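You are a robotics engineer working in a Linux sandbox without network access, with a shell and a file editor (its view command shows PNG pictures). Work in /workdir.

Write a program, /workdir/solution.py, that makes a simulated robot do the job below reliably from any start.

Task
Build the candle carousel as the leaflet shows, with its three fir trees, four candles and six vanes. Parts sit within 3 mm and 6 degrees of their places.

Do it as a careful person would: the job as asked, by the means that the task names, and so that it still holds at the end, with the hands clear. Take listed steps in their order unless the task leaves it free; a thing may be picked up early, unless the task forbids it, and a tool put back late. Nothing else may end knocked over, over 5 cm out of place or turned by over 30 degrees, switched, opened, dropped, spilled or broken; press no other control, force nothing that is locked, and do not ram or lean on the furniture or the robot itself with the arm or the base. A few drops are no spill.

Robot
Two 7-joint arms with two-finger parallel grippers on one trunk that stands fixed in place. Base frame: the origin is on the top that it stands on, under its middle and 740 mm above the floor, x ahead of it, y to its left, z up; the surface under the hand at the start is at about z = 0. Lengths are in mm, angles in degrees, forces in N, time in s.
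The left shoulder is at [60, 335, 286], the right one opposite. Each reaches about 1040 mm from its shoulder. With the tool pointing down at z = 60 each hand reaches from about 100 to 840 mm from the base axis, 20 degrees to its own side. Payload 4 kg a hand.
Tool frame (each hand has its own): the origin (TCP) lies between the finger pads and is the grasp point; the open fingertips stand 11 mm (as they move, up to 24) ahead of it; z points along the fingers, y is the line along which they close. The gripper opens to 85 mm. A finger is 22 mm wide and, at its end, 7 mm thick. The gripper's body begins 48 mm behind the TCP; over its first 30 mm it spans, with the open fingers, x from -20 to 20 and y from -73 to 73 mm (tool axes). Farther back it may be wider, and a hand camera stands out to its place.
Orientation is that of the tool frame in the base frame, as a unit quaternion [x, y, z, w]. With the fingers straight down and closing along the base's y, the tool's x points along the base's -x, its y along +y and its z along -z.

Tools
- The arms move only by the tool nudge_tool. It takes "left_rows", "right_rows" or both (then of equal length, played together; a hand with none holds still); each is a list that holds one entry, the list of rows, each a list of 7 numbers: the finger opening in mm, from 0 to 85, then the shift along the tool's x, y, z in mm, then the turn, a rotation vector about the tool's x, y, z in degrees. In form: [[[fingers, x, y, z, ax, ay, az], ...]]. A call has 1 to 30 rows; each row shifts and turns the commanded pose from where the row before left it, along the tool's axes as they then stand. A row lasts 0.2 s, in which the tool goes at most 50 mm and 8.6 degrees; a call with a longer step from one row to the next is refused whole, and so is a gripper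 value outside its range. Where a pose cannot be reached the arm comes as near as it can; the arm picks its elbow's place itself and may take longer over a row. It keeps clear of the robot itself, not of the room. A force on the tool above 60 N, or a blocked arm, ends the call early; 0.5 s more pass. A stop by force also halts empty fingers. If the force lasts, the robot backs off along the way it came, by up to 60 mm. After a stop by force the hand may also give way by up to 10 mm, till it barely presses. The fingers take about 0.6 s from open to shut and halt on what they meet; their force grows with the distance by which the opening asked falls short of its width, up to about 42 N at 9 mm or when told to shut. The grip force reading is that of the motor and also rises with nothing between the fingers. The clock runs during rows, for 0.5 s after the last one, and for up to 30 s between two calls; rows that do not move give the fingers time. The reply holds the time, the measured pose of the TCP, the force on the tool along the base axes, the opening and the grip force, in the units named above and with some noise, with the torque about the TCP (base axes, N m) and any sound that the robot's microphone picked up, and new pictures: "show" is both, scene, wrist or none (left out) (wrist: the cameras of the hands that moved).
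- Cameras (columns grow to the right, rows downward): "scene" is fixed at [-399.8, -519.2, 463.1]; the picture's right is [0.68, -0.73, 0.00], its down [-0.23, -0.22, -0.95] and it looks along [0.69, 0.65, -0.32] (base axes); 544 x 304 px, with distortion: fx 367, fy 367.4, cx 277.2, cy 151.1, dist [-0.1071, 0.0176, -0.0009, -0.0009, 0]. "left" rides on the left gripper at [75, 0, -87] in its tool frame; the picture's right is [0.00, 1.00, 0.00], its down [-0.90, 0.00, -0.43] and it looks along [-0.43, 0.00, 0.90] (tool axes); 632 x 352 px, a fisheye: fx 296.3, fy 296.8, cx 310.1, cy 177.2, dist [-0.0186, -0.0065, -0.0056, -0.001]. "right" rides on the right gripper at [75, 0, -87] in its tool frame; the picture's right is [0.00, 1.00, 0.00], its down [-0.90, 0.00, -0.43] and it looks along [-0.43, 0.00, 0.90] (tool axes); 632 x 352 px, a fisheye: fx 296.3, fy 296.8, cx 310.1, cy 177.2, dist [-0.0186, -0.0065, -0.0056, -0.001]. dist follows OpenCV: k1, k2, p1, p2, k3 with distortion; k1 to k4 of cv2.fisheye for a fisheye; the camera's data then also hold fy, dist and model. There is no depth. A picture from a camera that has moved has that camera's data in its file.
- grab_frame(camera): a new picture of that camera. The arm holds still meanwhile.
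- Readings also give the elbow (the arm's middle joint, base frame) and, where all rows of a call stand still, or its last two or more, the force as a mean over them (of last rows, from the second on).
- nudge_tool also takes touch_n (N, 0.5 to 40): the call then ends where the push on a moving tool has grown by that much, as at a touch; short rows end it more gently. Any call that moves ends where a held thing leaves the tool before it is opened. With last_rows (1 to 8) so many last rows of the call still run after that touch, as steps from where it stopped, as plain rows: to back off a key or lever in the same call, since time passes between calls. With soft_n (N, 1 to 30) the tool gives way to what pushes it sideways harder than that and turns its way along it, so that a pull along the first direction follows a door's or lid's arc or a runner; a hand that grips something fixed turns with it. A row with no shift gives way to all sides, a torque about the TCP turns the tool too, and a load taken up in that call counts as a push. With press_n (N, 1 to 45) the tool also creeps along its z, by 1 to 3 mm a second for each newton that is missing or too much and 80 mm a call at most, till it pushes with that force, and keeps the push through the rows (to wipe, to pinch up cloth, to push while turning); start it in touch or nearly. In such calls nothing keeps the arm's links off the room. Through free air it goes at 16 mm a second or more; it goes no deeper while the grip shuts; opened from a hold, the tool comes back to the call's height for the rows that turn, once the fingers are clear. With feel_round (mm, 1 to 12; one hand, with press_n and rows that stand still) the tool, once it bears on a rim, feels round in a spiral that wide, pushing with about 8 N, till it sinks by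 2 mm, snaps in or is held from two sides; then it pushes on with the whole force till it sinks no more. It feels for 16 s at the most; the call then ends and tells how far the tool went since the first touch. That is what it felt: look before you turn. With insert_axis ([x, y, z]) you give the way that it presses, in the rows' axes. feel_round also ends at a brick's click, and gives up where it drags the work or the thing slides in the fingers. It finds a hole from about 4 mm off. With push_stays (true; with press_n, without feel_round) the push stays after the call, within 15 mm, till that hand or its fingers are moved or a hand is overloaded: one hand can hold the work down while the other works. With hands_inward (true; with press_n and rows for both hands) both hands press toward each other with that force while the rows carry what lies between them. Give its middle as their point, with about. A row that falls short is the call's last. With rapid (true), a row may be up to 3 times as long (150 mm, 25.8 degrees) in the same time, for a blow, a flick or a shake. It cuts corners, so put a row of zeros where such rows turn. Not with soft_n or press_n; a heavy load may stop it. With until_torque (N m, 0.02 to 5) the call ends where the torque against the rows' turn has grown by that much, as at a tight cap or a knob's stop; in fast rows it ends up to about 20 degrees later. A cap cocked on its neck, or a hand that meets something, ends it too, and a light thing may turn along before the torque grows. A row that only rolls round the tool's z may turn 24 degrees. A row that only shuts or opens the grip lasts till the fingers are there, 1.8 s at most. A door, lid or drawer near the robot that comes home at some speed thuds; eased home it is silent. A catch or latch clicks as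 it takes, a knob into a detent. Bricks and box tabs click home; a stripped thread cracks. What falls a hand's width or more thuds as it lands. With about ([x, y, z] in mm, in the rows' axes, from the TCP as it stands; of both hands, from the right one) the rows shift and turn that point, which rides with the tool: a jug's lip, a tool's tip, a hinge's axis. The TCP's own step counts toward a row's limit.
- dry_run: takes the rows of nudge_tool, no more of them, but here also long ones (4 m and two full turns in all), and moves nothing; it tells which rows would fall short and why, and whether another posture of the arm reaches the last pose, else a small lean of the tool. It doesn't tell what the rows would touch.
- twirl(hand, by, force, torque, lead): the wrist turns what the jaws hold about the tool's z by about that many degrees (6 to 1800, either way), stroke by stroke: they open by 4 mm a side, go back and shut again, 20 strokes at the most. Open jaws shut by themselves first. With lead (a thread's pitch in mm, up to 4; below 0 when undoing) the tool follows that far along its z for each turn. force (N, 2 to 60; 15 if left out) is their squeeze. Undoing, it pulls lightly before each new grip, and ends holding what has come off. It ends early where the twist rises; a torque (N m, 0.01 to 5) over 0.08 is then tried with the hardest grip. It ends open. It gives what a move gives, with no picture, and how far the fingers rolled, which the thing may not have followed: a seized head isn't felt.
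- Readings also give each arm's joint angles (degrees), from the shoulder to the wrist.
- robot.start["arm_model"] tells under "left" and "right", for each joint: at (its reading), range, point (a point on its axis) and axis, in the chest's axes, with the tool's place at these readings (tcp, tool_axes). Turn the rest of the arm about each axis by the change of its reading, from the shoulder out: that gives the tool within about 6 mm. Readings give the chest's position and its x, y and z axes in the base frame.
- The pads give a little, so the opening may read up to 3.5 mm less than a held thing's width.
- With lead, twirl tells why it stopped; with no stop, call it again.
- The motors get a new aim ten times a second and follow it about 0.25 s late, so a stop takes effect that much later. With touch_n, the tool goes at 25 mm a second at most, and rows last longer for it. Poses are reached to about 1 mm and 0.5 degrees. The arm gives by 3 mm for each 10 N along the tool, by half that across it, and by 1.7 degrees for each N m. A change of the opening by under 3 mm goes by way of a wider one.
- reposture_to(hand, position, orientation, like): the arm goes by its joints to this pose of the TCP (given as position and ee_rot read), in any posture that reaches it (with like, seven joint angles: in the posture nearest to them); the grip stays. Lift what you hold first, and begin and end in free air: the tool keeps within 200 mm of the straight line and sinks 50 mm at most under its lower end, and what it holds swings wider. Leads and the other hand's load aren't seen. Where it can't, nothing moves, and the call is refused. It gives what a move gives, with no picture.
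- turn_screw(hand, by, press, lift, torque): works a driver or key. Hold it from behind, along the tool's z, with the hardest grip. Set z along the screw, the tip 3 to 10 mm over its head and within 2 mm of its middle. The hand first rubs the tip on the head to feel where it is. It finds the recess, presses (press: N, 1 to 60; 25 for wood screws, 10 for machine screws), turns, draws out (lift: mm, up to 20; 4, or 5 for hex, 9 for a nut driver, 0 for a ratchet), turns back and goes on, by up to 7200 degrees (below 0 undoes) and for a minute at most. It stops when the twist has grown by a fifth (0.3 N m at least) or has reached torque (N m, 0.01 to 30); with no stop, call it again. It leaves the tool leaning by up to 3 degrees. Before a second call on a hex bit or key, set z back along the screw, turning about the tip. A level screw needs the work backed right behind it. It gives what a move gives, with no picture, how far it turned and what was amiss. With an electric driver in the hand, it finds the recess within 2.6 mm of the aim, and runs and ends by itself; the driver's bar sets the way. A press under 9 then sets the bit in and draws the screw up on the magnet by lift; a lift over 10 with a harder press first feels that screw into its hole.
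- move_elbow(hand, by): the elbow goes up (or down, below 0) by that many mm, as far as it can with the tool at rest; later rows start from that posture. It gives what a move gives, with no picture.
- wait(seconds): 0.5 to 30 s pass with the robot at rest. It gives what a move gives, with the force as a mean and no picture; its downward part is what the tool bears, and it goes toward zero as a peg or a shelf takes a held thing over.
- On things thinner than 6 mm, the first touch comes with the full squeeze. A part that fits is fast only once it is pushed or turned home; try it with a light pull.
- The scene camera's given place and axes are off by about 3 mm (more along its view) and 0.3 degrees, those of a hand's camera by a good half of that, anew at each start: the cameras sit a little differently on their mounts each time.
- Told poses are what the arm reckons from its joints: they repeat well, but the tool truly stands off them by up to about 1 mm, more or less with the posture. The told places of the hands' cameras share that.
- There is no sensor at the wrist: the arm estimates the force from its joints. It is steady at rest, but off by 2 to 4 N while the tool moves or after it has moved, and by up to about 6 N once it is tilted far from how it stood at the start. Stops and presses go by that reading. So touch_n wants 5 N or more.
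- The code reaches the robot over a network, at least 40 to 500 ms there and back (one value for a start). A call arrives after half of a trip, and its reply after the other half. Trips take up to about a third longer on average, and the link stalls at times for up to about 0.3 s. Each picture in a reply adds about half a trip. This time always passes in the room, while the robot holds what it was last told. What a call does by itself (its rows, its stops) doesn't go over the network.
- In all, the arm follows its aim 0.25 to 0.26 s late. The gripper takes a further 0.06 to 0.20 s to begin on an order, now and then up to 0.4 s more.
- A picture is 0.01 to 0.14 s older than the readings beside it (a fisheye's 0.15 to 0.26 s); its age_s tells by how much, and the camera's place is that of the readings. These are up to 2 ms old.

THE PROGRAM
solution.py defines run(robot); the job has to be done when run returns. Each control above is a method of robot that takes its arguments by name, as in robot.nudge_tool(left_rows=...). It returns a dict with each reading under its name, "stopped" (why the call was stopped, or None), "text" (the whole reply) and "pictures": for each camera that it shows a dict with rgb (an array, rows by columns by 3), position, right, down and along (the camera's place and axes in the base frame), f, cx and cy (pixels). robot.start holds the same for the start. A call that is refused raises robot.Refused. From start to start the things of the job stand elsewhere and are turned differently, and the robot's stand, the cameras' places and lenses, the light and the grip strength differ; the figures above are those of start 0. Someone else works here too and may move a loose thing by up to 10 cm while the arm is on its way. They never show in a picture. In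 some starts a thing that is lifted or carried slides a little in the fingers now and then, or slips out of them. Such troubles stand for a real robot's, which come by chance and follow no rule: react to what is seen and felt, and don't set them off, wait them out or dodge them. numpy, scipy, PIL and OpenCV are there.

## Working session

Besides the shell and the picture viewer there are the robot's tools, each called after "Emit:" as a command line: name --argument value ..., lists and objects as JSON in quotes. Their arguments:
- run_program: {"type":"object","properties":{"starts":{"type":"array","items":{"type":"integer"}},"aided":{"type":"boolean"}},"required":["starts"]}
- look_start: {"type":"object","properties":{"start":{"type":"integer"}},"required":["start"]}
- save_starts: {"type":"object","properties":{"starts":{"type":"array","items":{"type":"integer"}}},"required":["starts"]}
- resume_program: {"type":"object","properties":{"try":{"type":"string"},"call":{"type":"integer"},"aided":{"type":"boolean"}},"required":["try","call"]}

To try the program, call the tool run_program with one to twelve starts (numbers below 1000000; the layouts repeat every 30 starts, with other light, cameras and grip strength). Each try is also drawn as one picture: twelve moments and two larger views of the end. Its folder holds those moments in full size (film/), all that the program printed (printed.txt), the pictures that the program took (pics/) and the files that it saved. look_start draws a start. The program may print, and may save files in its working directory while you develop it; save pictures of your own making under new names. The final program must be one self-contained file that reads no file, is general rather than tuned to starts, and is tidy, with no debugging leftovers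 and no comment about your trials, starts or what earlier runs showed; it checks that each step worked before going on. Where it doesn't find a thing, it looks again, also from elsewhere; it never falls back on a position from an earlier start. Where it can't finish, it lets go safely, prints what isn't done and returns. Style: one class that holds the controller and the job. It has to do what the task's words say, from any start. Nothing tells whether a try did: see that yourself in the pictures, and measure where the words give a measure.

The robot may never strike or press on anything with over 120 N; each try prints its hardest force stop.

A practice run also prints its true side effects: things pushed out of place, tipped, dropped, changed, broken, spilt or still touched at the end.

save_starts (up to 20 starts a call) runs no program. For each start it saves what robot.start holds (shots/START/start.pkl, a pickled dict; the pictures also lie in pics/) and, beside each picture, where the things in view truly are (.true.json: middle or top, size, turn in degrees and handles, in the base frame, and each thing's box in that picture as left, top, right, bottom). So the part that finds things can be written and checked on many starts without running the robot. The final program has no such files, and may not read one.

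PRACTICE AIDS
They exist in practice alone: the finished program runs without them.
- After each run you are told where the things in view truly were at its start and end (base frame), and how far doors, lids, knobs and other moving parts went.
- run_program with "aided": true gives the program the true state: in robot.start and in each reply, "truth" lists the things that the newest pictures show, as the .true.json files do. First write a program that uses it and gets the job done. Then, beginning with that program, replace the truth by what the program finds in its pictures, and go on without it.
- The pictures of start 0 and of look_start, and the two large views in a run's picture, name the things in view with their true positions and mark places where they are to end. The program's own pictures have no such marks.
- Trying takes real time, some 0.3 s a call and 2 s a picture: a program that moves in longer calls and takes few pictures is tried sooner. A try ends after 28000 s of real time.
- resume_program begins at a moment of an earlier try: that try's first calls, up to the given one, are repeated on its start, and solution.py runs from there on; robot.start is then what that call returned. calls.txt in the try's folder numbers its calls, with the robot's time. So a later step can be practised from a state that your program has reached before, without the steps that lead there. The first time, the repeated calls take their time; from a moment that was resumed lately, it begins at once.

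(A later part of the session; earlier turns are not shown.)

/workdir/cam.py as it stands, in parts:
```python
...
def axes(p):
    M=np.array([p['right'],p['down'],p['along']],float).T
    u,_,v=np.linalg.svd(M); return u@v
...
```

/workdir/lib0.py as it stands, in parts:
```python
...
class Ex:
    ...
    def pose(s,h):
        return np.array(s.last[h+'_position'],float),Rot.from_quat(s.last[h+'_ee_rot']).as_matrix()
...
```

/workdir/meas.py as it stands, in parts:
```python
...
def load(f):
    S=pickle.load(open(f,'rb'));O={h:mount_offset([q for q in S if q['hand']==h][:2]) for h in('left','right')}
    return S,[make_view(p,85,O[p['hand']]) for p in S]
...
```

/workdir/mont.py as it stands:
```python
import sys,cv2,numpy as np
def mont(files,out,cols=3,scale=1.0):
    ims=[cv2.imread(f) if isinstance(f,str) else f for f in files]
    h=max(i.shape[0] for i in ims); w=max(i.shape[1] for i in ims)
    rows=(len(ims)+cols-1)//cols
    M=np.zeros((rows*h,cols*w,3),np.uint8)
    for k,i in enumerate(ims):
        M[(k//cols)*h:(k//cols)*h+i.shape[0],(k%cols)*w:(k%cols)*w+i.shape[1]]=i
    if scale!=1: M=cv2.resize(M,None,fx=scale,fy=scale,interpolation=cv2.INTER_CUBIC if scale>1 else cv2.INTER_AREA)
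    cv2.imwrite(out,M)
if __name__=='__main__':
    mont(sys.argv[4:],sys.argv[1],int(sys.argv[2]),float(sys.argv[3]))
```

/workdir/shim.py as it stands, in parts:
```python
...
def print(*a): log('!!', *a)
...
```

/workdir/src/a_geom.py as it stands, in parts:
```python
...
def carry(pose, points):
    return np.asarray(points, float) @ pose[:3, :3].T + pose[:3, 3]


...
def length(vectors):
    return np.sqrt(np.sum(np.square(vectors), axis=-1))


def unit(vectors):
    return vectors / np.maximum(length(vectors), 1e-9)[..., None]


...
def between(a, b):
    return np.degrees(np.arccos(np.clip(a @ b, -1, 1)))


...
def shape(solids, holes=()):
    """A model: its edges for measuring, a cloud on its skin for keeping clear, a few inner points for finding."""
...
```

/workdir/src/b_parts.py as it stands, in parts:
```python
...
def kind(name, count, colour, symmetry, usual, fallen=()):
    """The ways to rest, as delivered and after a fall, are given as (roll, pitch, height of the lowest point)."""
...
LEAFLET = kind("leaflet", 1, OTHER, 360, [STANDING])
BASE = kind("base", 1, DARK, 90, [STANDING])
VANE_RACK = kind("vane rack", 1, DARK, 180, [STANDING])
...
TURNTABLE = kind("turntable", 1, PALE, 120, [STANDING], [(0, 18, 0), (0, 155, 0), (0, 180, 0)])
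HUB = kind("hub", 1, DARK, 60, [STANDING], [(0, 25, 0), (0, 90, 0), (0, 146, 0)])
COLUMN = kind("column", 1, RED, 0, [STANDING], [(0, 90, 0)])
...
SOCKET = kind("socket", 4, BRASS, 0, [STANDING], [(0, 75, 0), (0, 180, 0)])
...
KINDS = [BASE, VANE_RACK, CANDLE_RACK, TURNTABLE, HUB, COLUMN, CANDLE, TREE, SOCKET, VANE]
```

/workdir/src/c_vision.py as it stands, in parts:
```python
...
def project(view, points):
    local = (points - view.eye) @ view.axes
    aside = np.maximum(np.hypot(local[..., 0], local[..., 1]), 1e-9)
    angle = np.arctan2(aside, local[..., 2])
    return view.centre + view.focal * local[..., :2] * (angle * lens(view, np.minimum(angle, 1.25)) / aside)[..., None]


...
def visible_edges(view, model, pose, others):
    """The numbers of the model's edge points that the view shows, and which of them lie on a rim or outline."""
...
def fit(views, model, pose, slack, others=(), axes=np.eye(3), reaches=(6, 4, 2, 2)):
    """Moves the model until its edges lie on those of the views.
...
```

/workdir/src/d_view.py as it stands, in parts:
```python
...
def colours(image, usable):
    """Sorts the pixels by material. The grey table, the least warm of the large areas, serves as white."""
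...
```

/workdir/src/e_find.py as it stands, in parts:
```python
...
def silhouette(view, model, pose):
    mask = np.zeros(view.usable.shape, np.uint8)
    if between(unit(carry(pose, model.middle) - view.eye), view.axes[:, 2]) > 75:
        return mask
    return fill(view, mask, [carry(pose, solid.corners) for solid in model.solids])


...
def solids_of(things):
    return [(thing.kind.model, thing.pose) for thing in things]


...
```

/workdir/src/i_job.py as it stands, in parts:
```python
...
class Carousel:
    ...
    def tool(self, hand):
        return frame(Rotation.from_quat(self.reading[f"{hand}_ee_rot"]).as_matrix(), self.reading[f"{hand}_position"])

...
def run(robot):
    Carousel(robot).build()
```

Emit:
run_program --starts '[0,5,9,16]' --aided true

```text
start 0: the program crashed; ended at 667 s after 347 calls; force stops 0; side effects: carousel vane is still touched; picture: runs/008_start0/film.png
truly, at the start (base frame, mm): carousel base middle [380.0, 181.0, 112.0], turned -90.0 degrees; carousel turntable middle [457.0, -91.0, 17.0], turned -87.0 degrees; wooden fir tree middle [569.0, -281.0, 35.0], turned -174.0 degrees; wooden fir tree middle [414.0, -299.0, 35.0], turned 0.0 degrees; wooden fir tree middle [343.0, -102.0, 35.0], turned -3.0 degrees; brass candle socket middle [282.0, -174.0, 15.0], turned 47.0 degrees; small red candle middle [130.0, 27.0, 47.0], turned -56.0 degrees; brass candle socket middle [370.0, -194.0, 15.0], turned -7.0 degrees; small red candle middle [158.0, -14.0, 47.0], turned -56.0 degrees; brass candle socket middle [296.0, 5.0, 15.0], turned 145.0 degrees; small red candle middle [186.0, -55.0, 47.0], turned -56.0 degrees; brass candle socket middle [620.0, -164.0, 15.0], turned -147.0 degrees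; small red candle middle [214.0, -97.0, 47.0], turned -56.0 degrees; turned column middle [465.0, 515.0, 55.0], turned 34.0 degrees; fan hub middle [493.0, 371.0, 21.0], turned -98.0 degrees; fan vane middle [196.0, 352.0, 11.0], turned -94.0 degrees
truly, at the end (base frame, mm): carousel base middle [380.0, 181.0, 112.0], turned -90.0 degrees; carousel turntable middle [379.0, 181.0, 49.0], turned -58.0 degrees; wooden fir tree middle [402.0, 145.0, 71.0], turned 37.0 degrees; wooden fir tree middle [337.0, 179.0, 71.0], turned 98.0 degrees; wooden fir tree middle [399.0, 219.0, 71.0], turned 0.0 degrees; brass candle socket middle [445.0, 245.0, 31.0], turned 105.0 degrees; small red candle middle [444.0, 115.0, 63.0], turned -56.0 degrees; brass candle socket middle [315.0, 116.0, 31.0], turned 143.0 degrees; small red candle middle [445.0, 245.0, 63.0], turned 3.0 degrees; brass candle socket middle [444.0, 115.0, 31.0], turned -157.0 degrees; small red candle middle [315.0, 116.0, 63.0], turned -56.0 degrees; brass candle socket middle [316.0, 246.0, 31.0], turned -143.0 degrees; small red candle middle [316.0, 246.0, 63.0], turned -56.0 degrees; turned column middle [379.0, 180.0, 121.0], turned -12.0 degrees; fan hub middle [380.0, 181.0, 197.0], turned -159.0 degrees; fan vane middle [196.0, 352.0, 11.0], turned -94.0 degrees
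Traceback (most recent call last):
  File "solution.py", line 1390, in run
    try: c.build()
         ~~~~~~~^^
  File "solution.py", line 1332, in build
    self.park(hand)
    ~~~~~~~~~^^^^^^
  File "solution.py", line 1008, in park
    self.travel(hand, Record(tool=tool, joints=PARKED), detours=False)
    ~~~~~~~~~~~^^^^^^^^^^^^^^^^^^^^^^^^^^^^^^^^^^^^^^^^^^^^^^^^^^^^^^^
  File "solution.py", line 1003, in travel
    self.swing(hand, stop)
    ~~~~~~~~~~^^^^^^^^^^^^
  File "solution.py", line 991, in swing
    self.command(hand, stop.tool, partial(self.robot.reposture_to, hand=hand), position=end.tolist(),
    ~~~~~~~~~~~~^^^^^^^^^^^^^^^^^^^^^^^^^^^^^^^^^^^^^^^^^^^^^^^^^^^^^^^^^^^^^^^^^^^^^^^^^^^^^^^^^^^^^
  File "solution.py", line 1352, in command
    try: return super().command(hand, goal, control, **a)
                ~~~~~~~~~~~~~~~^^^^^^^^^^^^^^^^^^^^^^^^^^
  File "solution.py", line 854, in command
    raise Setback(f"a move of the {hand} hand was refused: {refusal}") from None
<run_path>.Setback: a move of the left hand was refused: it found no way there; nothing moved

start 5: the program ran to its end; ended at 736 s after 348 calls; force stops 0; side effects: carousel vane is still touched; picture: runs/008_start5/film.png
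truly, at the start (base frame, mm): carousel base middle [394.0, 353.0, 112.0], turned -96.0 degrees; carousel turntable middle [631.0, 17.0, 17.0], turned -154.0 degrees; wooden fir tree middle [347.0, 135.0, 35.0], turned -42.0 degrees; wooden fir tree middle [448.0, 2.0, 35.0], turned -97.0 degrees; wooden fir tree middle [119.0, 43.0, 35.0], turned 88.0 degrees; brass candle socket middle [288.0, -32.0, 15.0], turned 63.0 degrees; small red candle middle [212.0, 256.0, 47.0], turned -116.0 degrees; brass candle socket middle [325.0, 69.0, 15.0], turned -153.0 degrees; small red candle middle [190.0, 211.0, 47.0], turned -116.0 degrees; brass candle socket middle [276.0, 185.0, 15.0], turned -7.0 degrees; small red candle middle [168.0, 166.0, 47.0], turned -116.0 degrees; brass candle socket middle [478.0, -90.0, 15.0], turned 72.0 degrees; small red candle middle [147.0, 121.0, 47.0], turned -116.0 degrees; turned column middle [158.0, 746.0, 55.0], turned 73.0 degrees; fan hub middle [504.0, 560.0, 21.0], turned -90.0 degrees; fan vane middle [189.0, 404.0, 11.0], turned 49.0 degrees
truly, at the end (base frame, mm): carousel base middle [394.0, 353.0, 112.0], turned -96.0 degrees; carousel turntable middle [395.0, 353.0, 49.0], turned -95.0 degrees; wooden fir tree middle [433.0, 371.0, 71.0], turned 77.0 degrees; wooden fir tree middle [360.0, 378.0, 71.0], turned -128.0 degrees; brass candle socket middle [337.0, 425.0, 31.0], turned 146.0 degrees; small red candle middle [451.0, 282.0, 63.0], turned -152.0 degrees; brass candle socket middle [466.0, 410.0, 31.0], turned -13.0 degrees; small red candle middle [466.0, 410.0, 63.0], turned -23.0 degrees; brass candle socket middle [452.0, 282.0, 31.0], turned -15.0 degrees; small red candle middle [322.0, 296.0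, 63.0], turned -148.0 degrees; small red candle middle [337.0, 425.0, 63.0], turned 26.0 degrees; turned column middle [395.0, 354.0, 121.0], turned 0.0 degrees; fan hub middle [394.0, 353.0, 197.0], turned -120.0 degrees; fan vane middle [489.0, 330.0, 688.0], turned 180.0 degrees; fan vane middle [271.0, 561.0, 29.0], turned -90.0 degrees; fan vane middle [287.0, 772.0, 11.0], turned -87.0 degrees

start 9: the program ran to its end; ended at 361 s after 204 calls; force stops 0; side effects: carousel fir is still touched; picture: runs/008_start9/film.png
truly, at the start (base frame, mm): carousel base middle [279.0, 105.0, 112.0], turned 88.0 degrees; carousel turntable middle [469.0, -130.0, 17.0], turned -90.0 degrees; wooden fir tree middle [457.0, 81.0, 35.0], turned 176.0 degrees; wooden fir tree middle [356.0, -372.0, 35.0], turned 4.0 degrees; wooden fir tree middle [237.0, -95.0, 35.0], turned -2.0 degrees; brass candle socket middle [441.0, 211.0, 15.0], turned 90.0 degrees; small red candle middle [311.0, -57.0, 47.0], turned -97.0 degrees; brass candle socket middle [368.0, -112.0, 15.0], turned 85.0 degrees; small red candle middle [305.0, -107.0, 47.0], turned -97.0 degrees; brass candle socket middle [410.0, -306.0, 15.0], turned -35.0 degrees; small red candle middle [299.0, -157.0, 47.0], turned -97.0 degrees; brass candle socket middle [606.0, -192.0, 15.0], turned -90.0 degrees; small red candle middle [294.0, -207.0, 47.0], turned -97.0 degrees; turned column middle [596.0, 447.0, 55.0], turned 28.0 degrees; fan hub middle [474.0, 379.0, 21.0], turned -9.0 degrees; fan vane middle [230.0, 450.0, 11.0], turned 180.0 degrees
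truly, at the end (base frame, mm): carousel base middle [279.0, 105.0, 112.0], turned 88.0 degrees; carousel turntable middle [278.0, 105.0, 49.0], turned 121.0 degrees; wooden fir tree middle [500.0, 331.0, 724.0], turned -91.0 degrees; wooden fir tree middle [356.0, -372.0, 35.0], turned 4.0 degrees; wooden fir tree middle [237.0, -95.0, 35.0], turned -2.0 degrees; brass candle socket middle [441.0, 211.0, 15.0], turned 90.0 degrees; small red candle middle [311.0, -57.0, 47.0], turned -97.0 degrees; brass candle socket middle [368.0, -112.0, 15.0], turned 85.0 degrees; small red candle middle [305.0, -107.0, 47.0], turned -97.0 degrees; brass candle socket middle [410.0, -306.0, 15.0], turned -35.0 degrees; small red candle middle [299.0, -157.0, 47.0], turned -97.0 degrees; brass candle socket middle [606.0, -192.0, 15.0], turned -90.0 degrees; small red candle middle [294.0, -207.0, 47.0], turned -97.0 degrees; turned column middle [596.0, 447.0, 55.0], turned 28.0 degrees; fan hub middle [474.0, 379.0, 21.0], turned -9.0 degrees; fan vane middle [230.0, 450.0, 11.0], turned 180.0 degrees

start 16: the program ran to its end; ended at 233 s after 91 calls; force stops 0; side effects: carousel fir is still touched; picture: runs/008_start16/film.png
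truly, at the start (base frame, mm): carousel base middle [250.0, 251.0, 112.0], turned 86.0 degrees; carousel turntable middle [434.0, 31.0, 17.0], turned -112.0 degrees; wooden fir tree middle [501.0, -212.0, 35.0], turned -116.0 degrees; wooden fir tree middle [586.0, -34.0, 35.0], turned -17.0 degrees; wooden fir tree middle [614.0, -120.0, 35.0], turned -48.0 degrees; brass candle socket middle [423.0, 214.0, 15.0], turned 179.0 degrees; small red candle middle [292.0, 30.0, 47.0], turned -82.0 degrees; brass candle socket middle [90.0, 164.0, 15.0], turned -110.0 degrees; small red candle middle [298.0, -20.0, 47.0], turned -82.0 degrees; brass candle socket middle [126.0, -49.0, 15.0], turned -107.0 degrees; small red candle middle [305.0, -69.0, 47.0], turned -82.0 degrees; brass candle socket middle [417.0, -82.0, 15.0], turned -82.0 degrees; small red candle middle [312.0, -119.0, 47.0], turned -82.0 degrees; turned column middle [480.0, 608.0, 55.0], turned -103.0 degrees; fan hub middle [558.0, 600.0, 21.0], turned -5.0 degrees; fan vane middle [596.0, 508.0, 11.0], turned -20.0 degrees
truly, at the end (base frame, mm): carousel base middle [250.0, 251.0, 112.0], turned 86.0 degrees; carousel turntable middle [250.0, 252.0, 49.0], turned -125.0 degrees; wooden fir tree middle [500.0, 331.0, 721.0], turned -35.0 degrees; wooden fir tree middle [292.0, 249.0, 71.0], turned 98.0 degrees; wooden fir tree middle [226.0, 217.0, 71.0], turned -83.0 degrees; brass candle socket middle [423.0, 214.0, 15.0], turned 179.0 degrees; small red candle middle [292.0, 30.0, 47.0], turned -82.0 degrees; brass candle socket middle [90.0, 164.0, 15.0], turned -110.0 degrees; small red candle middle [298.0, -20.0, 47.0], turned -82.0 degrees; brass candle socket middle [126.0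, -49.0, 15.0], turned -107.0 degrees; small red candle middle [305.0, -69.0, 47.0], turned -82.0 degrees; brass candle socket middle [417.0, -82.0, 15.0], turned -82.0 degrees; small red candle middle [312.0, -119.0, 47.0], turned -82.0 degrees; turned column middle [480.0, 608.0, 55.0], turned -103.0 degrees; fan hub middle [558.0, 600.0, 21.0], turned -5.0 degrees; fan vane middle [596.0, 508.0, 11.0], turned -20.0 degrees
```

```bash
cd /workdir; for s in 0 5 9 16; do echo == $s; grep -E "LOWERED|^!!|^END|^walls" runs/008_start$s/log.txt | cut -c1-130; done; grep -n -A22 -m1 "^PICK tree" runs/008_start9/log.txt | cut -c1-170
```

```text
== 0
walls 756.0 748.0
 LOWERED turntable height 0.6 calls 4 off [ 0.4 -0.4]
!! the turntable is not where it was
 LOWERED tree height 0.8 calls 3 off [-0.9 -0.4]
 LOWERED tree height 0.2 calls 21 off [-1.8  0.2]
 LOWERED tree height 0.5 calls 27 off [-0.9 -1.2]
 LOWERED socket height 8.0 calls 3 off [-0.6 -0.2]
 LOWERED socket height 7.9 calls 3 off [-0.7  0.5]
 LOWERED socket height 8.7 calls 3 off [-0.   0.3]
 LOWERED socket height 9.2 calls 3 off [-0.4  0.5]
 LOWERED candle height 6.0 calls 3 off [-1.1 -0.5]
 LOWERED candle height -5.2 calls 3 off [-0.1  0.4]
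 LOWERED candle height -3.9 calls 3 off [-1.2 -0.3]
 LOWERED candle height -5.5 calls 3 off [ 0.1 -0.1]
 LOWERED column height -1.4 calls 4 off [-0.1 -0.6]
 LOWERED hub height 0.1 calls 3 off [-1.8 -2.1]
!! the hub is not where it was
!! a move of the left hand was refused: it found no way there; nothing moved
!! Traceback (most recent call last):
END 666 s sim, 583 s real, 347 calls
== 5
walls 753.0 946.0
 LOWERED turntable height 0.8 calls 4 off [-0.   0.1]
!! the turntable is not where it was
 LOWERED tree height 1.1 calls 3 off [-0.9 -0.7]
 LOWERED tree height 1.0 calls 3 off [-1.3  0.1]
 LOWERED tree height 1.1 calls 3 off [0.  0.1]
 LOWERED socket height 8.8 calls 3 off [-0.5  0.1]
 LOWERED socket height 8.3 calls 3 off [-0.6  0.1]
 LOWERED socket height 8.9 calls 3 off [0.  0.1]
 LOWERED socket height 9.0 calls 3 off [0.2 0.5]
 LOWERED candle height -4.0 calls 3 off [0.2 0. ]
 LOWERED candle height 4.1 calls 54 off [-3.9  1.5]
 LOWERED candle height 4.7 calls 3 off [-1.1  0.4]
 LOWERED candle height -5.2 calls 3 off [0.3 0.2]
 LOWERED column height 0.6 calls 4 off [0.2 0.7]
 LOWERED hub height -0.2 calls 3 off [ 2.2 -0. ]
!! the hub is not where it was
!! the hub is not where it was
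END 736 s sim, 634 s real, 348 calls
== 9
walls 753.0 694.0
 LOWERED turntable height -1.4 calls 4 off [2.4 0.9]
!! the turntable is not where it was
!! the part does not go in
!! the part does not go in
END 361 s sim, 308 s real, 204 calls
== 16
walls 756.0 847.0
 LOWERED turntable height 0.2 calls 4 off [ 0.7 -0.1]
!! the turntable is not where it was
 LOWERED tree height 0.2 calls 3 off [-0.7  0.2]
 LOWERED tree height -0.4 calls 3 off [ 1.7 -0.6]
!! the left hand did not get to its goal: 
!! a move of the left hand was refused: it found no way there; nothing moved
END 233 s sim, 196 s real, 91 calls
70:PICK tree [455.1  82.8   0.9] left grip 2 [455.2  77.1  53.9] [-90.1  20.2 179.8] cost 0.1 cpu 1.2
71-  c35 124s r rep  [ 484.4 -330.   732.3] err [0.3 0.  0.2] F [ 1.1  0.9 -2. ] gap 37.1  dq 0
72-  c36 128s l rep  [455.2  77.1 143.9] err [-0.7 -0.5 -0.5] F [-0.3 -1.   1.9] gap 85.0  dq 1
73-  c37 129s l gl  [455.2  77.1 143.9] err [ 0.2  0.2 -0.4] F [ 0.6 -0.6  0.3] gap 44.5  
74-  c38 look l
75- locate tree merit 0.64 [456.1  81.2  -1.3] [0.  0.1 0.4] d [ 1.  -1.6 -2.1] [ 0.2 -0.   0. ]
76-  c39 131s l gl  [456.2  75.3 141.7] err [ 0.5  0.3 -0.1] F [ 0.3 -2.   1.6] gap 44.5  
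77-  c40 136s l gl {'touch_n': 9} [456.2  75.3  51.7] err [-0.3 -0.7  0.2] F [-0.6 -0.9  2.6] gap 44.5  
78-  c41 137s l gl  [456.2  75.3  51.7] err [-0.4 -1.2  0.2] F [-0.2 -0.5  1.6] gap 25.7  
79-  c42 139s l gl  [456.2  75.3 141.7] err [ 0.6 -1.3  0.7] F [-1.6 -1.   0.6] gap 25.7  
80-  c43 look l
81- grip tree merit 0.62 at [11.2  0.  52.8] d [-1.8  0.   1.1] [-0.1 -1.   0.1]
82-PUT tree left [254.8  62.2  90.3] [-121.4   19.1 -179.8] cost 0.3
83-  c44 143s l rep  [254.8  62.2 148.8] err [ 0.3  0.  -0. ] F [-0.1 -2.4 -0.6] gap 25.7  dq 2
84-  c45 look l
85- grip tree merit 0.46 at [17.6  1.1 50.5] d [ 6.4  1.1 -2.3] [-1.   6.4  0.5]
86- locate turntable merit 0.56 [278.7 104.6  30.1] [-121.4    0.1   -0. ] d [-2.2  0.1 -3.3] [-0.1 -0.   0.1]
87-  c46 146s l gl  [253.3  62.9  99.2] err [ 0.   0.2 -0.2] F [0.2 0.1 0.5] gap 25.7  
88-  c47 148s l gl {'touch_n': 7} [253.3  62.9  88.2] err [ 0.2 -0.4  6.8] F [ 0.8 -2.7  3.2] gap 25.7 stopped in rowthe force on the tool changed by 
89-  c48 149s l gl  [253.3  62.9  99. ] err [ 0.1 -0.1 -0.2] F [-0.5 -1.9  0. ] gap 25.7  
90-  c49 150s l gl  [253.6  63.5  99.2] err [-0.2 -0.7 -0.6] F [-1.3 -1.9 -0.1] gap 25.7  
91-  c50 152s l gl {'touch_n': 7} [253.6  63.5  88.2] err [ 0.3 -0.5  6.7] F [-0.3 -2.   1.2] gap 25.7 stopped in rowthe force on the tool changed by 
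92-  c51 152s l gl  [253.6  63.5  98.9] err [ 0.6 -0.3 -0.3] F [-0.2 -1.5  0.1] gap 25.7  
```

```bash
cd /workdir; cat > vw.py <<'E'
import pickle,glob,sys
for _f in sorted(glob.glob('/workdir/src/[a-z]_*.py')): exec(open(_f).read())
from mont import mont
np.set_printoptions(suppress=True,linewidth=200,precision=2)
KD={k.name:k for k in KINDS+[LEAFLET]}
PAL=np.array([(170,170,170),(0,200,0),(0,0,255),(0,255,255),(90,160,230),(40,50,100),(255,120,0)],np.uint8)
def P(T): return '%s %s' % (T[:3, 3].round(1), Rotation.from_matrix(T[:3, :3]).as_euler('ZYX', degrees=True).round(1))
@lru_cache(None)
def recs(run):
    f=open(glob.glob('/workdir/runs/%s/views.pkl'%run.replace(':','_start'))[0],'rb');R={}
    while True:
        try: d=pickle.load(f);R[d['call']]=d
        except Exception: return R
def get(run,c):
    v=Record(**recs(run)[c]);im=cv2.imdecode(v.png,-1);v.image=im[...,:3].astype(np.float32);v.usable=im[...,3].copy();v.colours,v.warmth=colours(v.image,v.usable)
    v.things=[Record(kind=KD[n],pose=p,seat=s) for n,p,s in v.things];return v
def pic(v,items=None,lab=False,z=1,box=None,g=.6):
    im=(PAL[v.colours]*np.where(v.usable>0,1,.4)[...,None]).astype(np.uint8) if lab else (255*(v.image[...,::-1]/255)**g).astype(np.uint8)
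    if items is None: items=solids_of(v.things)
    x0,y0,x1,y1=box or (0,0,im.shape[1],im.shape[0]);im=cv2.resize(im[y0:y1,x0:x1],None,fx=z,fy=z,interpolation=cv2.INTER_CUBIC)
    for m,T in items:
        c,o=visible_edges(v,m,T,[i for i in items if i[1] is not T])
        for q in project(v,carry(T,m.edges[c[o],:3])): cv2.circle(im,tuple(int(round(a*8)) for a in((q-(x0,y0)+.5)*z-.5)),6 if z>1.5 else 2,(0,255,0),-1,cv2.LINE_AA,3)
    cv2.putText(im,str(v.call),(3,14),0,.5,(255,255,255));return im
if __name__=='__main__':
    ims=[];mode='';
    for a in sys.argv[1:]:
        if ':' in a: run=a
        elif a[0]=='-': mode=a
        else: ims.append(pic(get(run,int(a)),[] if 'r' in mode or 'l' in mode else None,'l' in mode,*((2,(158,110,474,286)) if 'z' in mode else ())))
    mont(ims,'/workdir/v/a.png',min(3,len(ims)))
E
grep -B2 "^!! the \(turn\|hub\)" runs/008_start{0,5,9}/log.txt | grep -v '!!' | cut -c1-150; grep -A60 -m1 "^PICK vane" runs/008_start5/log.txt | cut -c1-170 | head -30;  grep -B3 '^!! the left\|^!! a move' runs/008_start{16,0}/log.txt | cut -c1-180
```

```text
runs/008_start0/log.txt-  c36 look l
runs/008_start0/log.txt- locate turntable merit 0.00 [380.  179.8  30.9] [59.9  0.1 -0.3] d [0. 0. 0.] [0. 0. 0.]
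--
runs/008_start0/log.txt-  c321 look l
runs/008_start0/log.txt- locate hub merit 0.00 [377.3 182.7 175.2] [-32.3  -0.7  -0.3] d [0. 0. 0.] [0. 0. 0.]
--
runs/008_start5/log.txt-  c35 look l
runs/008_start5/log.txt- locate turntable merit 0.00 [395.3 354.4  30.5] [23.6 -0.3  0.1] d [0. 0. 0.] [0. 0. 0.]
--
runs/008_start5/log.txt-  c311 look l
runs/008_start5/log.txt- locate hub merit 0.00 [394.2 355.1 175. ] [-66.   -0.5  -0.5] d [0. 0. 0.] [0. 0. 0.]
--
runs/008_start5/log.txt- grip vane merit 0.84 at [11.4 -0.1 42.1] d [-0.7 -0.   1.2] [ 0. -2.  0.]
runs/008_start5/log.txt- locate hub merit 0.05 [394.2 355.1 175. ] [-66.   -0.5  -0.5] d [0. 0. 0.] [0. 0. 0.]
--
runs/008_start9/log.txt-  c34 look r
runs/008_start9/log.txt- locate turntable merit 0.00 [280.9 104.5  33.4] [-121.5    0.1    0.1] d [0. 0. 0.] [0. 0. 0.]
PICK vane [169.1 355.4   4.8] left grip 51 [171.5 386.3  30.3] [  54.4   30.4 -170.8] cost 2.3 cpu 0.3
  c312 644s l rep  [200.9 408.3 159.9] err [-0.4 -0.3 -0.3] F [1.2 0.2 0.8] gap 31.6  dq 2
  c313 646s l rep  [171.5 386.3 100.3] err [-0.1 -0.2 -0.6] F [0.3 0.5 1.3] gap 31.6  dq 1
  c314 648s l gl  [171.5 386.3 100.3] err [-0.1  0.1 -0.6] F [0.3 0.1 1.6] gap 25.5  
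  c315 look l
 locate vane merit 0.89 [170.1 356.8   4.7] [ 49.3  -5.3 -82.1] d [ 0.9  1.4 -0.1] [ 0.  -0.3 -0. ]
  c316 650s l gl  [172.2 387.7 100.2] err [ 0.1 -0.2 -0.3] F [-0.8 -0.6  0.6] gap 25.5  
  c317 654s l gl {'touch_n': 9} [172.2 387.7  30.2] err [-0.3  0.5 -0.2] F [0.4 1.8 2.3] gap 25.5  
  c318 655s l gl  [172.2 387.7  30.2] err [-0.3  0.5 -0.1] F [0.5 1.9 2.4] gap 12.9  
  c319 657s l gl  [172.2 387.7 100.2] err [ 0.3  1.1 -0.3] F [ 0.3 -0.3  0.7] gap 12.9  
  c320 look l
 grip vane merit 1.00 at [-11.2  21.4  33.3] d [-1.2 -0.1  1. ] [-0.3 -0.4  0.4]
MEET left ['[489.6   0.3 143.8] [-122.8  -41.7 -156.8]', '[466.4 -35.9 203.5] [ -52.3   40.  -153.6]'] cpu 1.3
  c321 662s l rep  [172.2 387.7 210.2] err [0.6 0.  0.2] F [0.7 1.7 0.4] gap 12.9  dq 0
  c322 675s l rep  [315.1 134.2 253.8] err [-0.  -0.4 -0.5] F [-0.5  3.3  1.4] gap 12.9  dq 0
  c323 677s l rep  [489.6   0.3 143.8] err [ 0.1 -0.1  0.4] F [-2.3  2.9  2.6] gap 12.9  dq 3
  c324 681s r rep  [466.4 -79.6 244.7] err [-0.7  0.3  0.1] F [0.3 0.2 0.3] gap 37.7  dq 1
  c325 682s r gl  [466.4 -79.6 244.7] err [-0.7  0.1  0.2] F [0.8 0.5 0.4] gap 24.8  
  c326 look l
 grip vane merit 0.94 at [-11.1  21.4  33.5] d [0.1 0.  0.2] [ 0.   0.1 -0.1]
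  c327 look r
  c328 686s r gl  [466.7 -78.5 245.2] err [-0.   0.1 -0.4] F [ 0.3 -0.1 -0.1] gap 24.8  
  c329 689s r gl {'touch_n': 9} [466.7 -34.8 204. ] err [-0.6  0.1 -0.3] F [0.4 2.4 0.4] gap 24.8  
  c330 691s r gl  [466.7 -34.8 204. ] err [-0.4  0.   0. ] F [2.  0.3 1.6] gap 2.7  
  c331 692s l gl  [489.6   0.3 143.8] err [ 0.2 -0.2  0.4] F [-1.6  2.5  1.8] gap 28.9  
  c332 694s l gl  [489.6  43.9 185. ] err [ 0.1 -0.   0.4] F [-2.5  1.9  1.1] gap 28.9  
  c333 look r
 grip vane merit 0.93 at [50.8 17.  84.9] d [ 0.2 -0.5  0.6] [-0.2 -0.7 -1.1]
MEET right ['[451.4  12.5 123.7] [  22.2  -13.8 -149.6]', '[497.   79.5  96.3] [ 46.5  25.3 157.9]'] cpu 0.4
  c334 700s r rep  [451.4  12.5 123.7] err [ 0.1 -0.2  0.1] F [0.1 0.7 0.8] gap 2.7  dq 3
runs/008_start16/log.txt- grip tree merit 0.75 at [-12.2  -1.   50.5] d [ 0.4 -0.5 -0.4] [0.5 0.  0.2]
runs/008_start16/log.txt- locate turntable merit 0.36 [249.9 251.7  30.2] [23.5 -0.1  0. ] d [ 0.4 -0.1 -0.7] [-0.2  0.  27.9]
runs/008_start16/log.txt-  c86 218s l gl  [215.7 283.2  97.8] err [ 7.1  5.3 19.1] F [1.6 0.8 0.7] gap 25.5  
runs/008_start16/log.txt:!! the left hand did not get to its goal: 
--
runs/008_start16/log.txt-MEET left ['[408.4  65.7 105.6] [-179.9   -0.1 -135.2]', '[417.8  22.5  88.3] [ -62.5   41.3 -161. ]'] cpu 0.5
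runs/008_start16/log.txt-  c89 225s l rep  [230.6 311.6 291. ] err [-0.   0.3  0. ] F [ 0.9  1.8 -2.5] gap 25.5  dq 4
runs/008_start16/log.txt-  c90 225s l rep  [408.4  65.7 105.6] err [-177.8  246.2  185.4] F [ 0.9  1.8 -2.5] gap 25.5  dq 256
runs/008_start16/log.txt:!! a move of the left hand was refused: it found no way there; nothing moved
--
runs/008_start0/log.txt-MEET left ['[386.  -56.2 133.8] [-118.7  -23.8 -140.8]', '[ 429.8 -118.1   86. ] [ -54.6   44.8 -179.7]'] cpu 1.1
runs/008_start0/log.txt-  c345 666s l rep  [400.8  19.4 243.2] err [-0.1  0.3  0.2] F [-1.2 -0.4  0.4] gap 3.3  dq 1
runs/008_start0/log.txt-  c346 666s l rep  [357.7 -15.8 183.5] err [43.  35.5 59.9] F [-1.2 -0.4  0.4] gap 3.3  dq 98
runs/008_start0/log.txt:!! a move of the left hand was refused: it found no way there; nothing moved
```

```bash
cd /workdir; grep -n "look\|^PUT\|^PICK" runs/008_start0/log.txt | awk '{printf "%s ",($1~/PUT|PICK/)?$1 $2:$2}' | cut -c1-1500; python3 vw.py 008:9 38 43 45 -l 38 43 45 - 008:5 311 315 320 327 333 $(grep -B3 '^!! the hub' runs/008_start5/log.txt | grep look | tail -1 | tr -dc 0-9)
```

```text
c5 c7 c9 c12 c14 c16 43:PICKturntable c19 c24 54:PUTturntable c26 c27 61:PUTturntable c29 c36 76:PICKtree c39 c44 87:PUTtree c47 c53 101:PICKtree c57 c62 113:PUTtree c66 c90 146:PICKtree c94 c99 158:PUTtree c101 c131 195:PICKsocket c137 c142 c144 217:PICKsocket c151 c156 228:PUTsocket c158 c164 241:PICKsocket c167 c172 252:PUTsocket c175 c181 266:PICKsocket c184 c189 277:PUTsocket c192 c198 291:PICKsocket c202 c207 303:PUTsocket c211 c217 318:PICKcandle c224 c229 333:PUTcandle c231 c237 346:PICKcandle c240 c245 357:PUTcandle c248 c254 371:PICKcandle c258 c263 383:PUTcandle c265 c271 396:PICKcandle c274 c279 407:PUTcandle c282 c288 421:PICKcolumn c291 c296 432:PUTcolumn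 c298 c305 446:PICKhub c308 c313 457:PUThub c315 c321 471:PICKvane c327 c332 c337 c338 c344 
```

View /workdir/v/a.png

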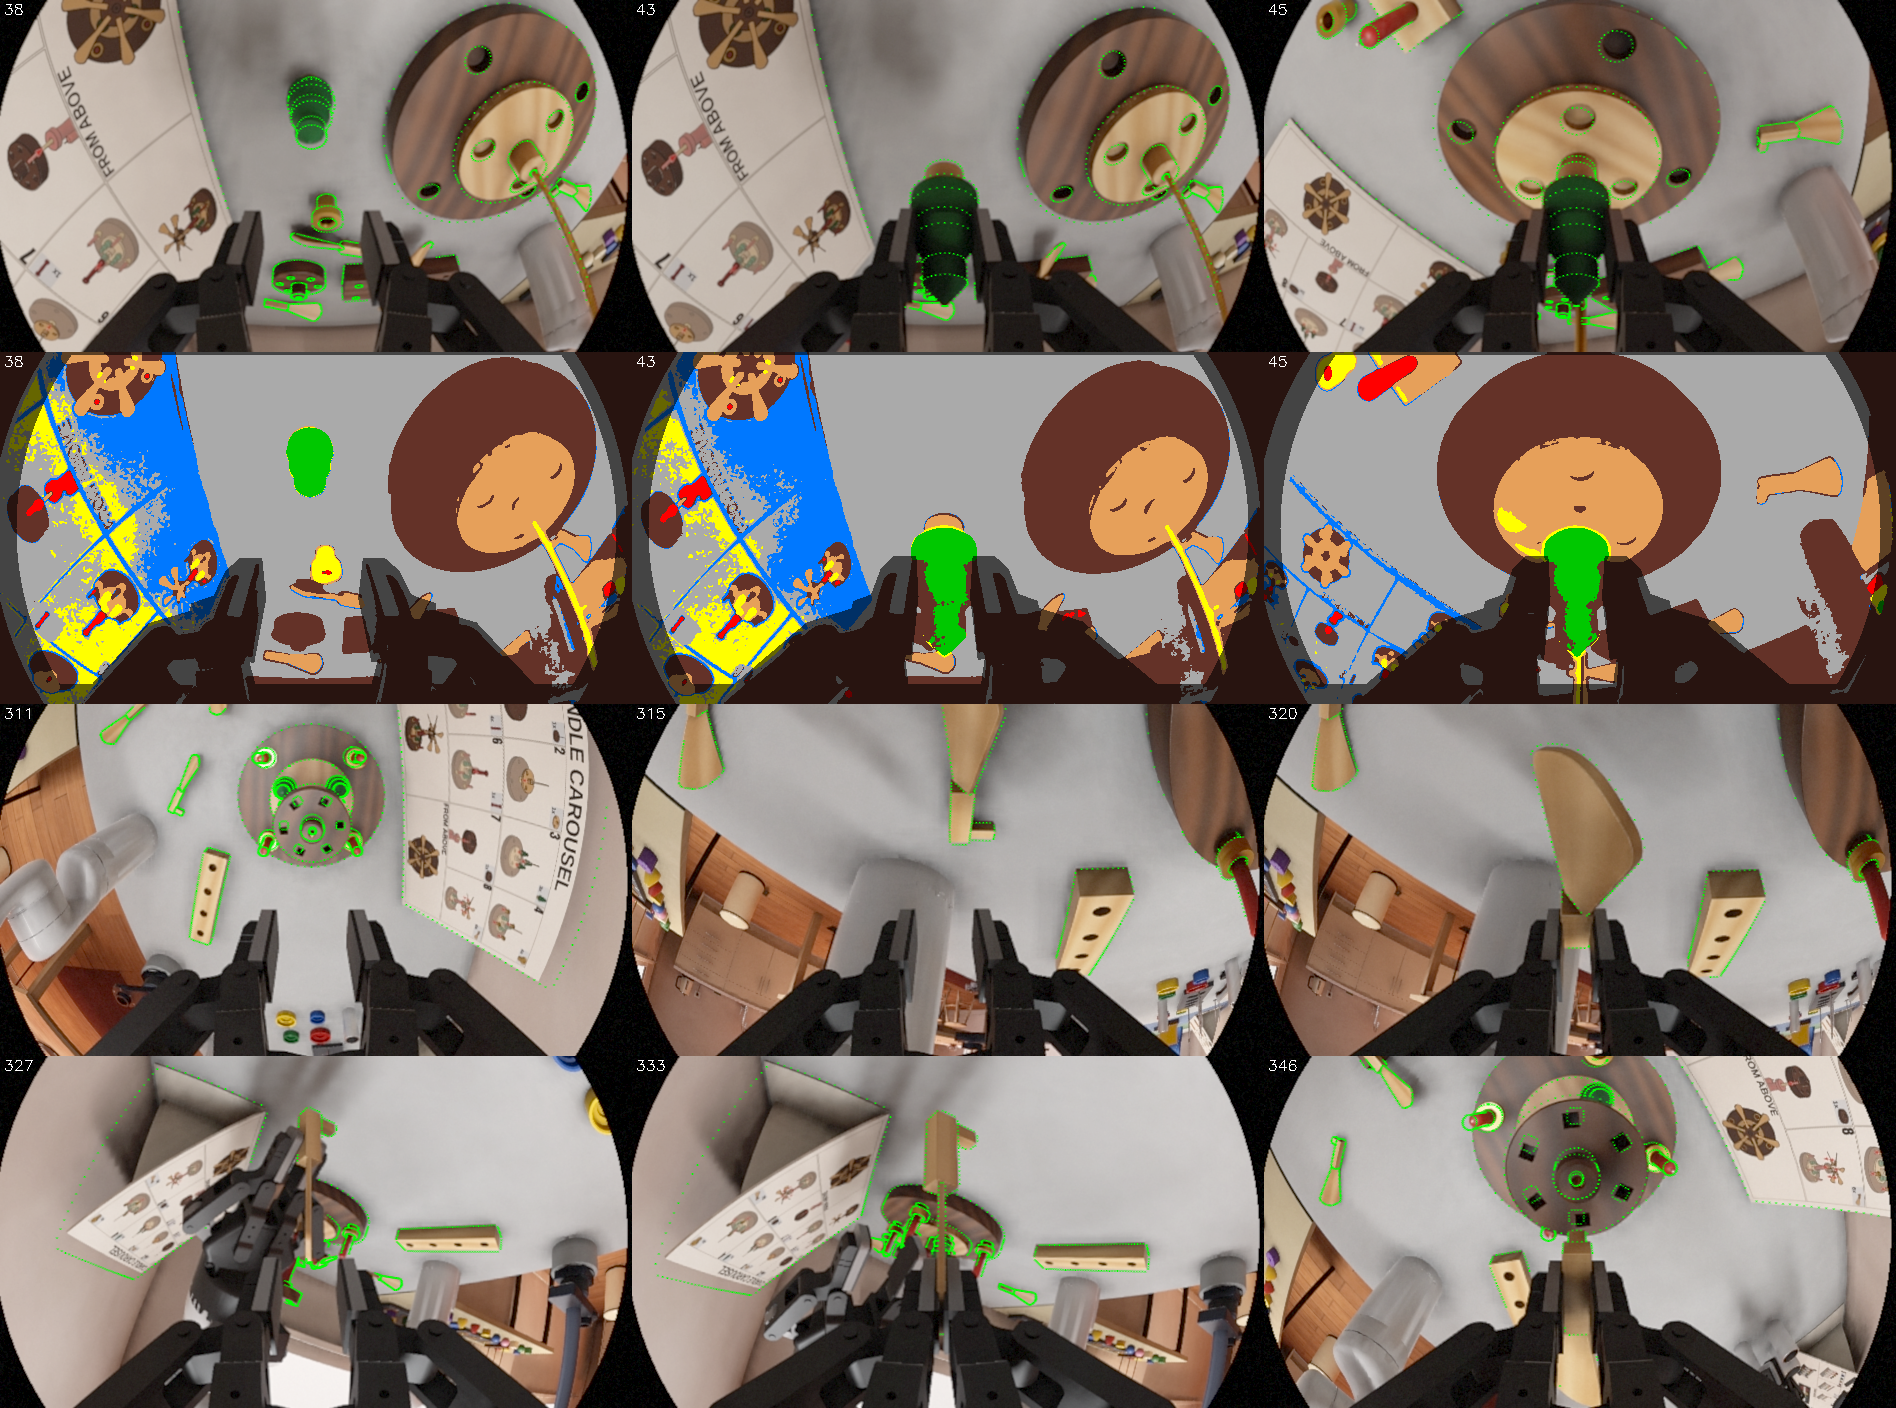

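```bash
cd /workdir; grep -B7 -A6 '^!! the left' runs/008_start16/log.txt | cut -c1-170; grep -B12 '^!! a move' runs/008_start0/log.txt | grep -E "MEET|rep" | cut -c1-170; cat > t16.py <<'E'
from vw import *
for run in('008:0','008:5','008:9','008:16'):
    Z={}
    for c in list(recs(run))[6::2]:
        v=get(run,c)
        for t in v.things:
            if t.kind in(BASE,TURNTABLE,HUB,VANE_RACK) and t.pose[2,3]<5 and silhouette(v,t.kind.model,t.pose)[v.usable>0].sum()>1500:
                T,s=fit([v],t.kind.model,t.pose,(5,5,5,.1,.1,1),solids_of([u for u in v.things if u is not t]))
                if s>.7: Z.setdefault((v.hand,t.kind.name),[]).append((v.eye[2],T[2,3]))
    for k in sorted(Z): print(run,k,' '.join('%.0f:%.1f'%z for z in sorted(Z[k])[::2]))
E
python3 t16.py; grep offsets runs/008_*/log.txt
```

```text
  c82 210s l rep  [470.4 136.7 188.3] err [-0.8 -0.2  0.3] F [ 1.4  0.2 -0.4] gap 25.5  dq 1
  c83 214s l rep  [233.9 295.2 195.1] err [-0.  -0.  -0.1] F [ 2.4  0.2 -0.3] gap 25.5  dq 0
  c84 215s l rep  [233.9 295.2 145.1] err [-0.1  0.3  0.1] F [ 0.3  1.2 -0.9] gap 25.5  dq 0
  c85 look l
 grip tree merit 0.75 at [-12.2  -1.   50.5] d [ 0.4 -0.5 -0.4] [0.5 0.  0.2]
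 locate turntable merit 0.36 [249.9 251.7  30.2] [23.5 -0.1  0. ] d [ 0.4 -0.1 -0.7] [-0.2  0.  27.9]
  c86 218s l gl  [215.7 283.2  97.8] err [ 7.1  5.3 19.1] F [1.6 0.8 0.7] gap 25.5  
!! the left hand did not get to its goal: 
  c87 219s l gl  [222.8 288.5 175.4] err [ 0.2 -1.3 -0.1] F [ 0.4  0.4 -2.4] gap 25.5  
  c88 look l
 grip tree merit 0.68 at [-12.2  -0.6  50.3] d [ 0.   0.4 -0.1] [-0.3 -0.  -0.1]
SETDOWN
MEET left ['[408.4  65.7 105.6] [-179.9   -0.1 -135.2]', '[417.8  22.5  88.3] [ -62.5   41.3 -161. ]'] cpu 0.5
  c89 225s l rep  [230.6 311.6 291. ] err [-0.   0.3  0. ] F [ 0.9  1.8 -2.5] gap 25.5  dq 4
MEET left ['[386.  -56.2 133.8] [-118.7  -23.8 -140.8]', '[ 429.8 -118.1   86. ] [ -54.6   44.8 -179.7]'] cpu 1.1
  c345 666s l rep  [400.8  19.4 243.2] err [-0.1  0.3  0.2] F [-1.2 -0.4  0.4] gap 3.3  dq 1
  c346 666s l rep  [357.7 -15.8 183.5] err [43.  35.5 59.9] F [-1.2 -0.4  0.4] gap 3.3  dq 98
008:0 ('left', 'base') 202:-1.7 204:-0.8 218:-0.7 236:-1.2 244:-1.0 245:-1.8 375:-0.3
008:0 ('left', 'hub') 218:-2.3 236:-2.3 245:-2.4
008:0 ('left', 'turntable') 174:-1.4
008:0 ('left', 'vane rack') 218:-2.1 236:-2.1 247:-1.3 480:-1.4
008:0 ('right', 'base') 180:-2.7 206:-1.0 220:-0.9
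008:0 ('right', 'hub') 205:-1.6 219:-1.2
008:0 ('right', 'vane rack') 205:0.0 219:-1.7
008:5 ('left', 'base') 198:-1.2 202:-1.6 205:-1.5 205:-1.0 209:-1.6 211:-1.7 213:2.6 213:0.7 227:-1.6 381:-0.3 492:-1.0
008:5 ('left', 'hub') 205:-1.7 211:-2.8 220:-2.2
008:5 ('left', 'turntable') 175:-1.2
008:5 ('left', 'vane rack') 198:-0.8 205:-1.1 211:-1.2 213:-0.9 227:-2.2
008:5 ('right', 'base') 177:-1.5 256:-2.5
008:5 ('right', 'vane rack') 177:-2.8
008:9 ('left', 'base') 190:-1.6 204:-2.1
008:9 ('left', 'hub') 197:-5.9
008:9 ('left', 'vane rack') 190:-3.6
008:9 ('right', 'base') 379:1.1
008:9 ('right', 'turntable') 174:-1.1
008:9 ('right', 'vane rack') 379:-2.3
008:16 ('left', 'base') 196:-2.4 251:-2.3
008:16 ('left', 'turntable') 173:-1.5
008:16 ('left', 'vane rack') 203:-2.7
008:16 ('right', 'base') 197:-0.6
runs/008_start0/log.txt:offsets {'left': array([-0.6,  0.3, -0.1]), 'right': array([ 2.1,  1.6, -1.8])}
runs/008_start16/log.txt:offsets {'left': array([ 0.3, -1.2,  1.4]), 'right': array([-0.3,  0.8,  0.7])}
runs/008_start5/log.txt:offsets {'left': array([ 1.2, -1.4, -1.1]), 'right': array([-1.3,  0.1,  1.3])}
runs/008_start9/log.txt:offsets {'left': array([ 1.2, -1. ,  1.9]), 'right': array([-1.3, -0.7,  2.1])}
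```

```bash
cd /workdir; grep -B7 -A2 'LOWERED hub' runs/008_start{0,5}/log.txt | cut -c25-150;  grep -B7 -A2 'LOWERED turnt' runs/008_start9/log.txt | cut -c1-130; grep -B6 -A2 -m1 'LOWERED socket' runs/008_start5/log.txt | cut -c1-130; cat > t17.py <<'E'
from vw import *
N={'carousel base':BASE,'carousel turntable':TURNTABLE,'brass candle socket':SOCKET,'fan hub':HUB,'turned column':COLUMN}
A=[]
for run in('008:0','008:5','008:9','008:16'):
    Z={}
    for c in list(recs(run))[6:]:
        v=get(run,c);tr=v.truth['things'] if isinstance(v.truth,dict) else v.truth
        for t in tr:
            k=N.get(t['name'])
            if k in(BASE,TURNTABLE,HUB) and abs(t['foot_top_z'][0])<1:
                u=min([u for u in v.things if u.kind is k],key=lambda u:length(u.pose[:2,3]-t['centre'][:2]))
                d=carry(u.pose,k.model.middle)-v.eye
                if length(d)>300 or between(unit(d),v.axes[:,2])>35: continue
                T,s=fit([v],k.model,u.pose,(5,5,5,.1,.1,1),solids_of([w for w in v.things if w is not u]))
                if s>.6: Z.setdefault(v.hand,[]).append((T[:3,3]-(*t['centre'][:2],0))@v.tool[:3,:3])
    for k in Z: print(run,k,len(Z[k]),np.median(Z[k],0),np.std(Z[k],0));A.append(np.median(Z[k],0))
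print(np.mean(A,0))
E
python3 t17.py; python3 vw.py 008:16 -z 85 008:0 66 101 158 231 298 315 27 008:5 346
```

```text
  c314 602s l rep  [379.  182.4 397.4] err [ 0.2 -0.1  0.1] F [-0.6  0.3 -0.5] gap 21.1  dq 2
  c315 look l
 grip hub merit 0.89 at [-0.3  0.1 49.6] d [0.1 0.1 0.3] [-0.2  0.6  0.1]
 locate base merit 0.50 [378.7 180.9  -1.3] [-2.3 -0.5 -0.6] d [-0.1  0.3 -0.3] [-0.1 -0.5 13.7]
  c316 605s l gl  [376.8 182.8 276.3] err [-0.3  0.1 -0.2] F [-0.4 -1.  -0.5] gap 21.1  
  c317 607s l gl {'touch_n': 7} [376.8 182.8 265.3] err [ 0.8 -1.   2. ] F [ 0.6 -2.6  1.9] gap 20.4  
  c318 610s l gl {'touch_n': 12} [376.8 182.8 219.8] err [ 2.  -1.9  5.1] F [ 2.2 -2.7  9.8] gap 20.4  
 LOWERED hub height 0.1 calls 3 off [-1.8 -2.1]
  c319 612s l gl  [376.8 182.8 219.8] err [ 2.  -1.9  5. ] F [ 1.  -0.4  0.6] gap 31.4  
  c320 614s l gl  [376.8 182.8 392.3] err [-0.2 -0.4  1.6] F [-0.8 -1.  -0.3] gap 31.4  

  c304 625s l rep  [393.6 354.  396.8] err [-0.1 -0.7 -0.1] F [1.2 0.8 0.6] gap 21.1  dq 2
  c305 look l
 grip hub merit 0.95 at [-0.2 -0.2 49.4] d [-0.1 -0.   0.4] [-0.   0.2  0. ]
 locate base merit 0.41 [393.4 353.2  -1.5] [-6.   0.2 -0.6] d [ 0.1  0.5 -0.2] [-0.3  0.1 15.5]
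  c306 629s l gl  [394.5 355.8 275.9] err [ 0.1 -0.6 -0.1] F [-0.7 -0.4  0.5] gap 21.1  
  c307 632s l gl {'touch_n': 7} [394.5 355.8 264.9] err [ 0.  -1.   1.3] F [ 0.1 -2.7  3. ] gap 20.4  
  c308 634s l gl {'touch_n': 12} [394.5 355.8 219.4] err [-0.3 -2.2  4.8] F [-1.8 -5.2 11.3] gap 20.4  
 LOWERED hub height -0.2 calls 3 off [ 2.2 -0. ]
  c309 636s l gl  [394.5 355.8 219.4] err [-0.3 -2.2  4.8] F [ 0.2 -0.2  1.1] gap 31.6  
  c310 639s l gl  [394.5 355.8 391.9] err [-0.7 -0.9  0.8] F [ 0.5 -0.1 -0.5] gap 31.6  
  c27 look r
 grip turntable merit 0.81 at [14.7 -0.2 37.7] d [-0.1  0.2  0.3] [-0.4 -0.  -0.7]
 locate base merit 0.73 [281.  104.5   0.9] [-1.5 -0.1  0.1] d [ 3.4 -0.7 -0.3] [ 0.  -0.3  0. ]
  c28 100s r gl  [289.2  98.1 268. ] err [-0.9 -0.2 -0.3] F [-0.8 -0.3 -3. ] gap 26.1  
  c29 102s r gl {'touch_n': 7} [289.2  98.1 257. ] err [-1.1  0.3  1.1] F [-3.6  0.8 -0.1] gap 26.1  
  c30 109s r gl {'touch_n': 12} [289.2  98.1 107.4] err [-2.6  0.7  1.7] F [-2.9  2.9 -1.1] gap 26.1  
  c31 111s r gl {'touch_n': 12} [289.2  98.1  67.5] err [-2.5  0.7  3.6] F [-4.   1.4  1.2] gap 26.1  
 LOWERED turntable height -1.4 calls 4 off [2.4 0.9]
  c32 114s r gl  [289.2  98.1  67.5] err [-2.5  0.8  3.5] F [-2.   0.6 -1.9] gap 37.1  
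  c33 117s r gl  [289.2  98.1 349. ] err [-2.6  0.1  2.3] F [-1.2  0.  -2.1] gap 37.1  
  c96 look l
 grip socket merit 1.00 at [-0.2 -0.3 44.3] d [ 0.4 -0.  -0.5] [0.1 0.1 0. ]
 locate base merit 0.85 [394.3 353.7  -1.5] [-6.3 -0.2  0.1] d [-1.1 -0.9  0.5] [-0.2 -0.   0.1]
  c97 233s l gl  [451.5 281.9  74.9] err [-0.2 -0.1 -0.3] F [ 0.6 -0.4  1.1] gap 27.5  
  c98 236s l gl {'touch_n': 7} [451.5 281.9  63.9] err [ 0.3  0.  -0.7] F [1.6 0.1 0.1] gap 27.5  
  c99 238s l gl {'touch_n': 12} [451.5 281.9  45.9] err [ 0.4 -0.4 13.8] F [-0.5 -0.2  2.6] gap 27.5 stopped in rowthe force on th
 LOWERED socket height 8.8 calls 3 off [-0.5  0.1]
  c100 239s l gl  [451.5 281.9  59.7] err [ 0.4 -0.5  0. ] F [-0.2 -0.6  2.4] gap 37.7  
  c101 241s l gl  [451.5 281.9 129.7] err [-0.  -0.1  0.7] F [0.4 0.  0.3] gap 37.7  
008:0 left 16 [-0.7  -0.15  1.19] [0.32 0.49 0.63]
008:0 right 8 [-0.48  0.45  1.1 ] [0.39 0.29 0.22]
008:5 left 22 [-0.29 -0.38  1.52] [0.24 0.44 0.32]
008:5 right 2 [-1.34 -1.63  1.95] [0.05 0.11 0.17]
008:9 right 1 [1.02 0.13 0.63] [0. 0. 0.]
008:9 left 3 [0.84 0.61 1.97] [0.96 0.03 0.23]
008:16 left 5 [-0.55 -0.37  2.21] [0.16 0.5  0.14]
008:16 right 2 [-0.03  0.2   1.85] [0.13 0.01 0.08]
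[-0.19 -0.14  1.55]
```

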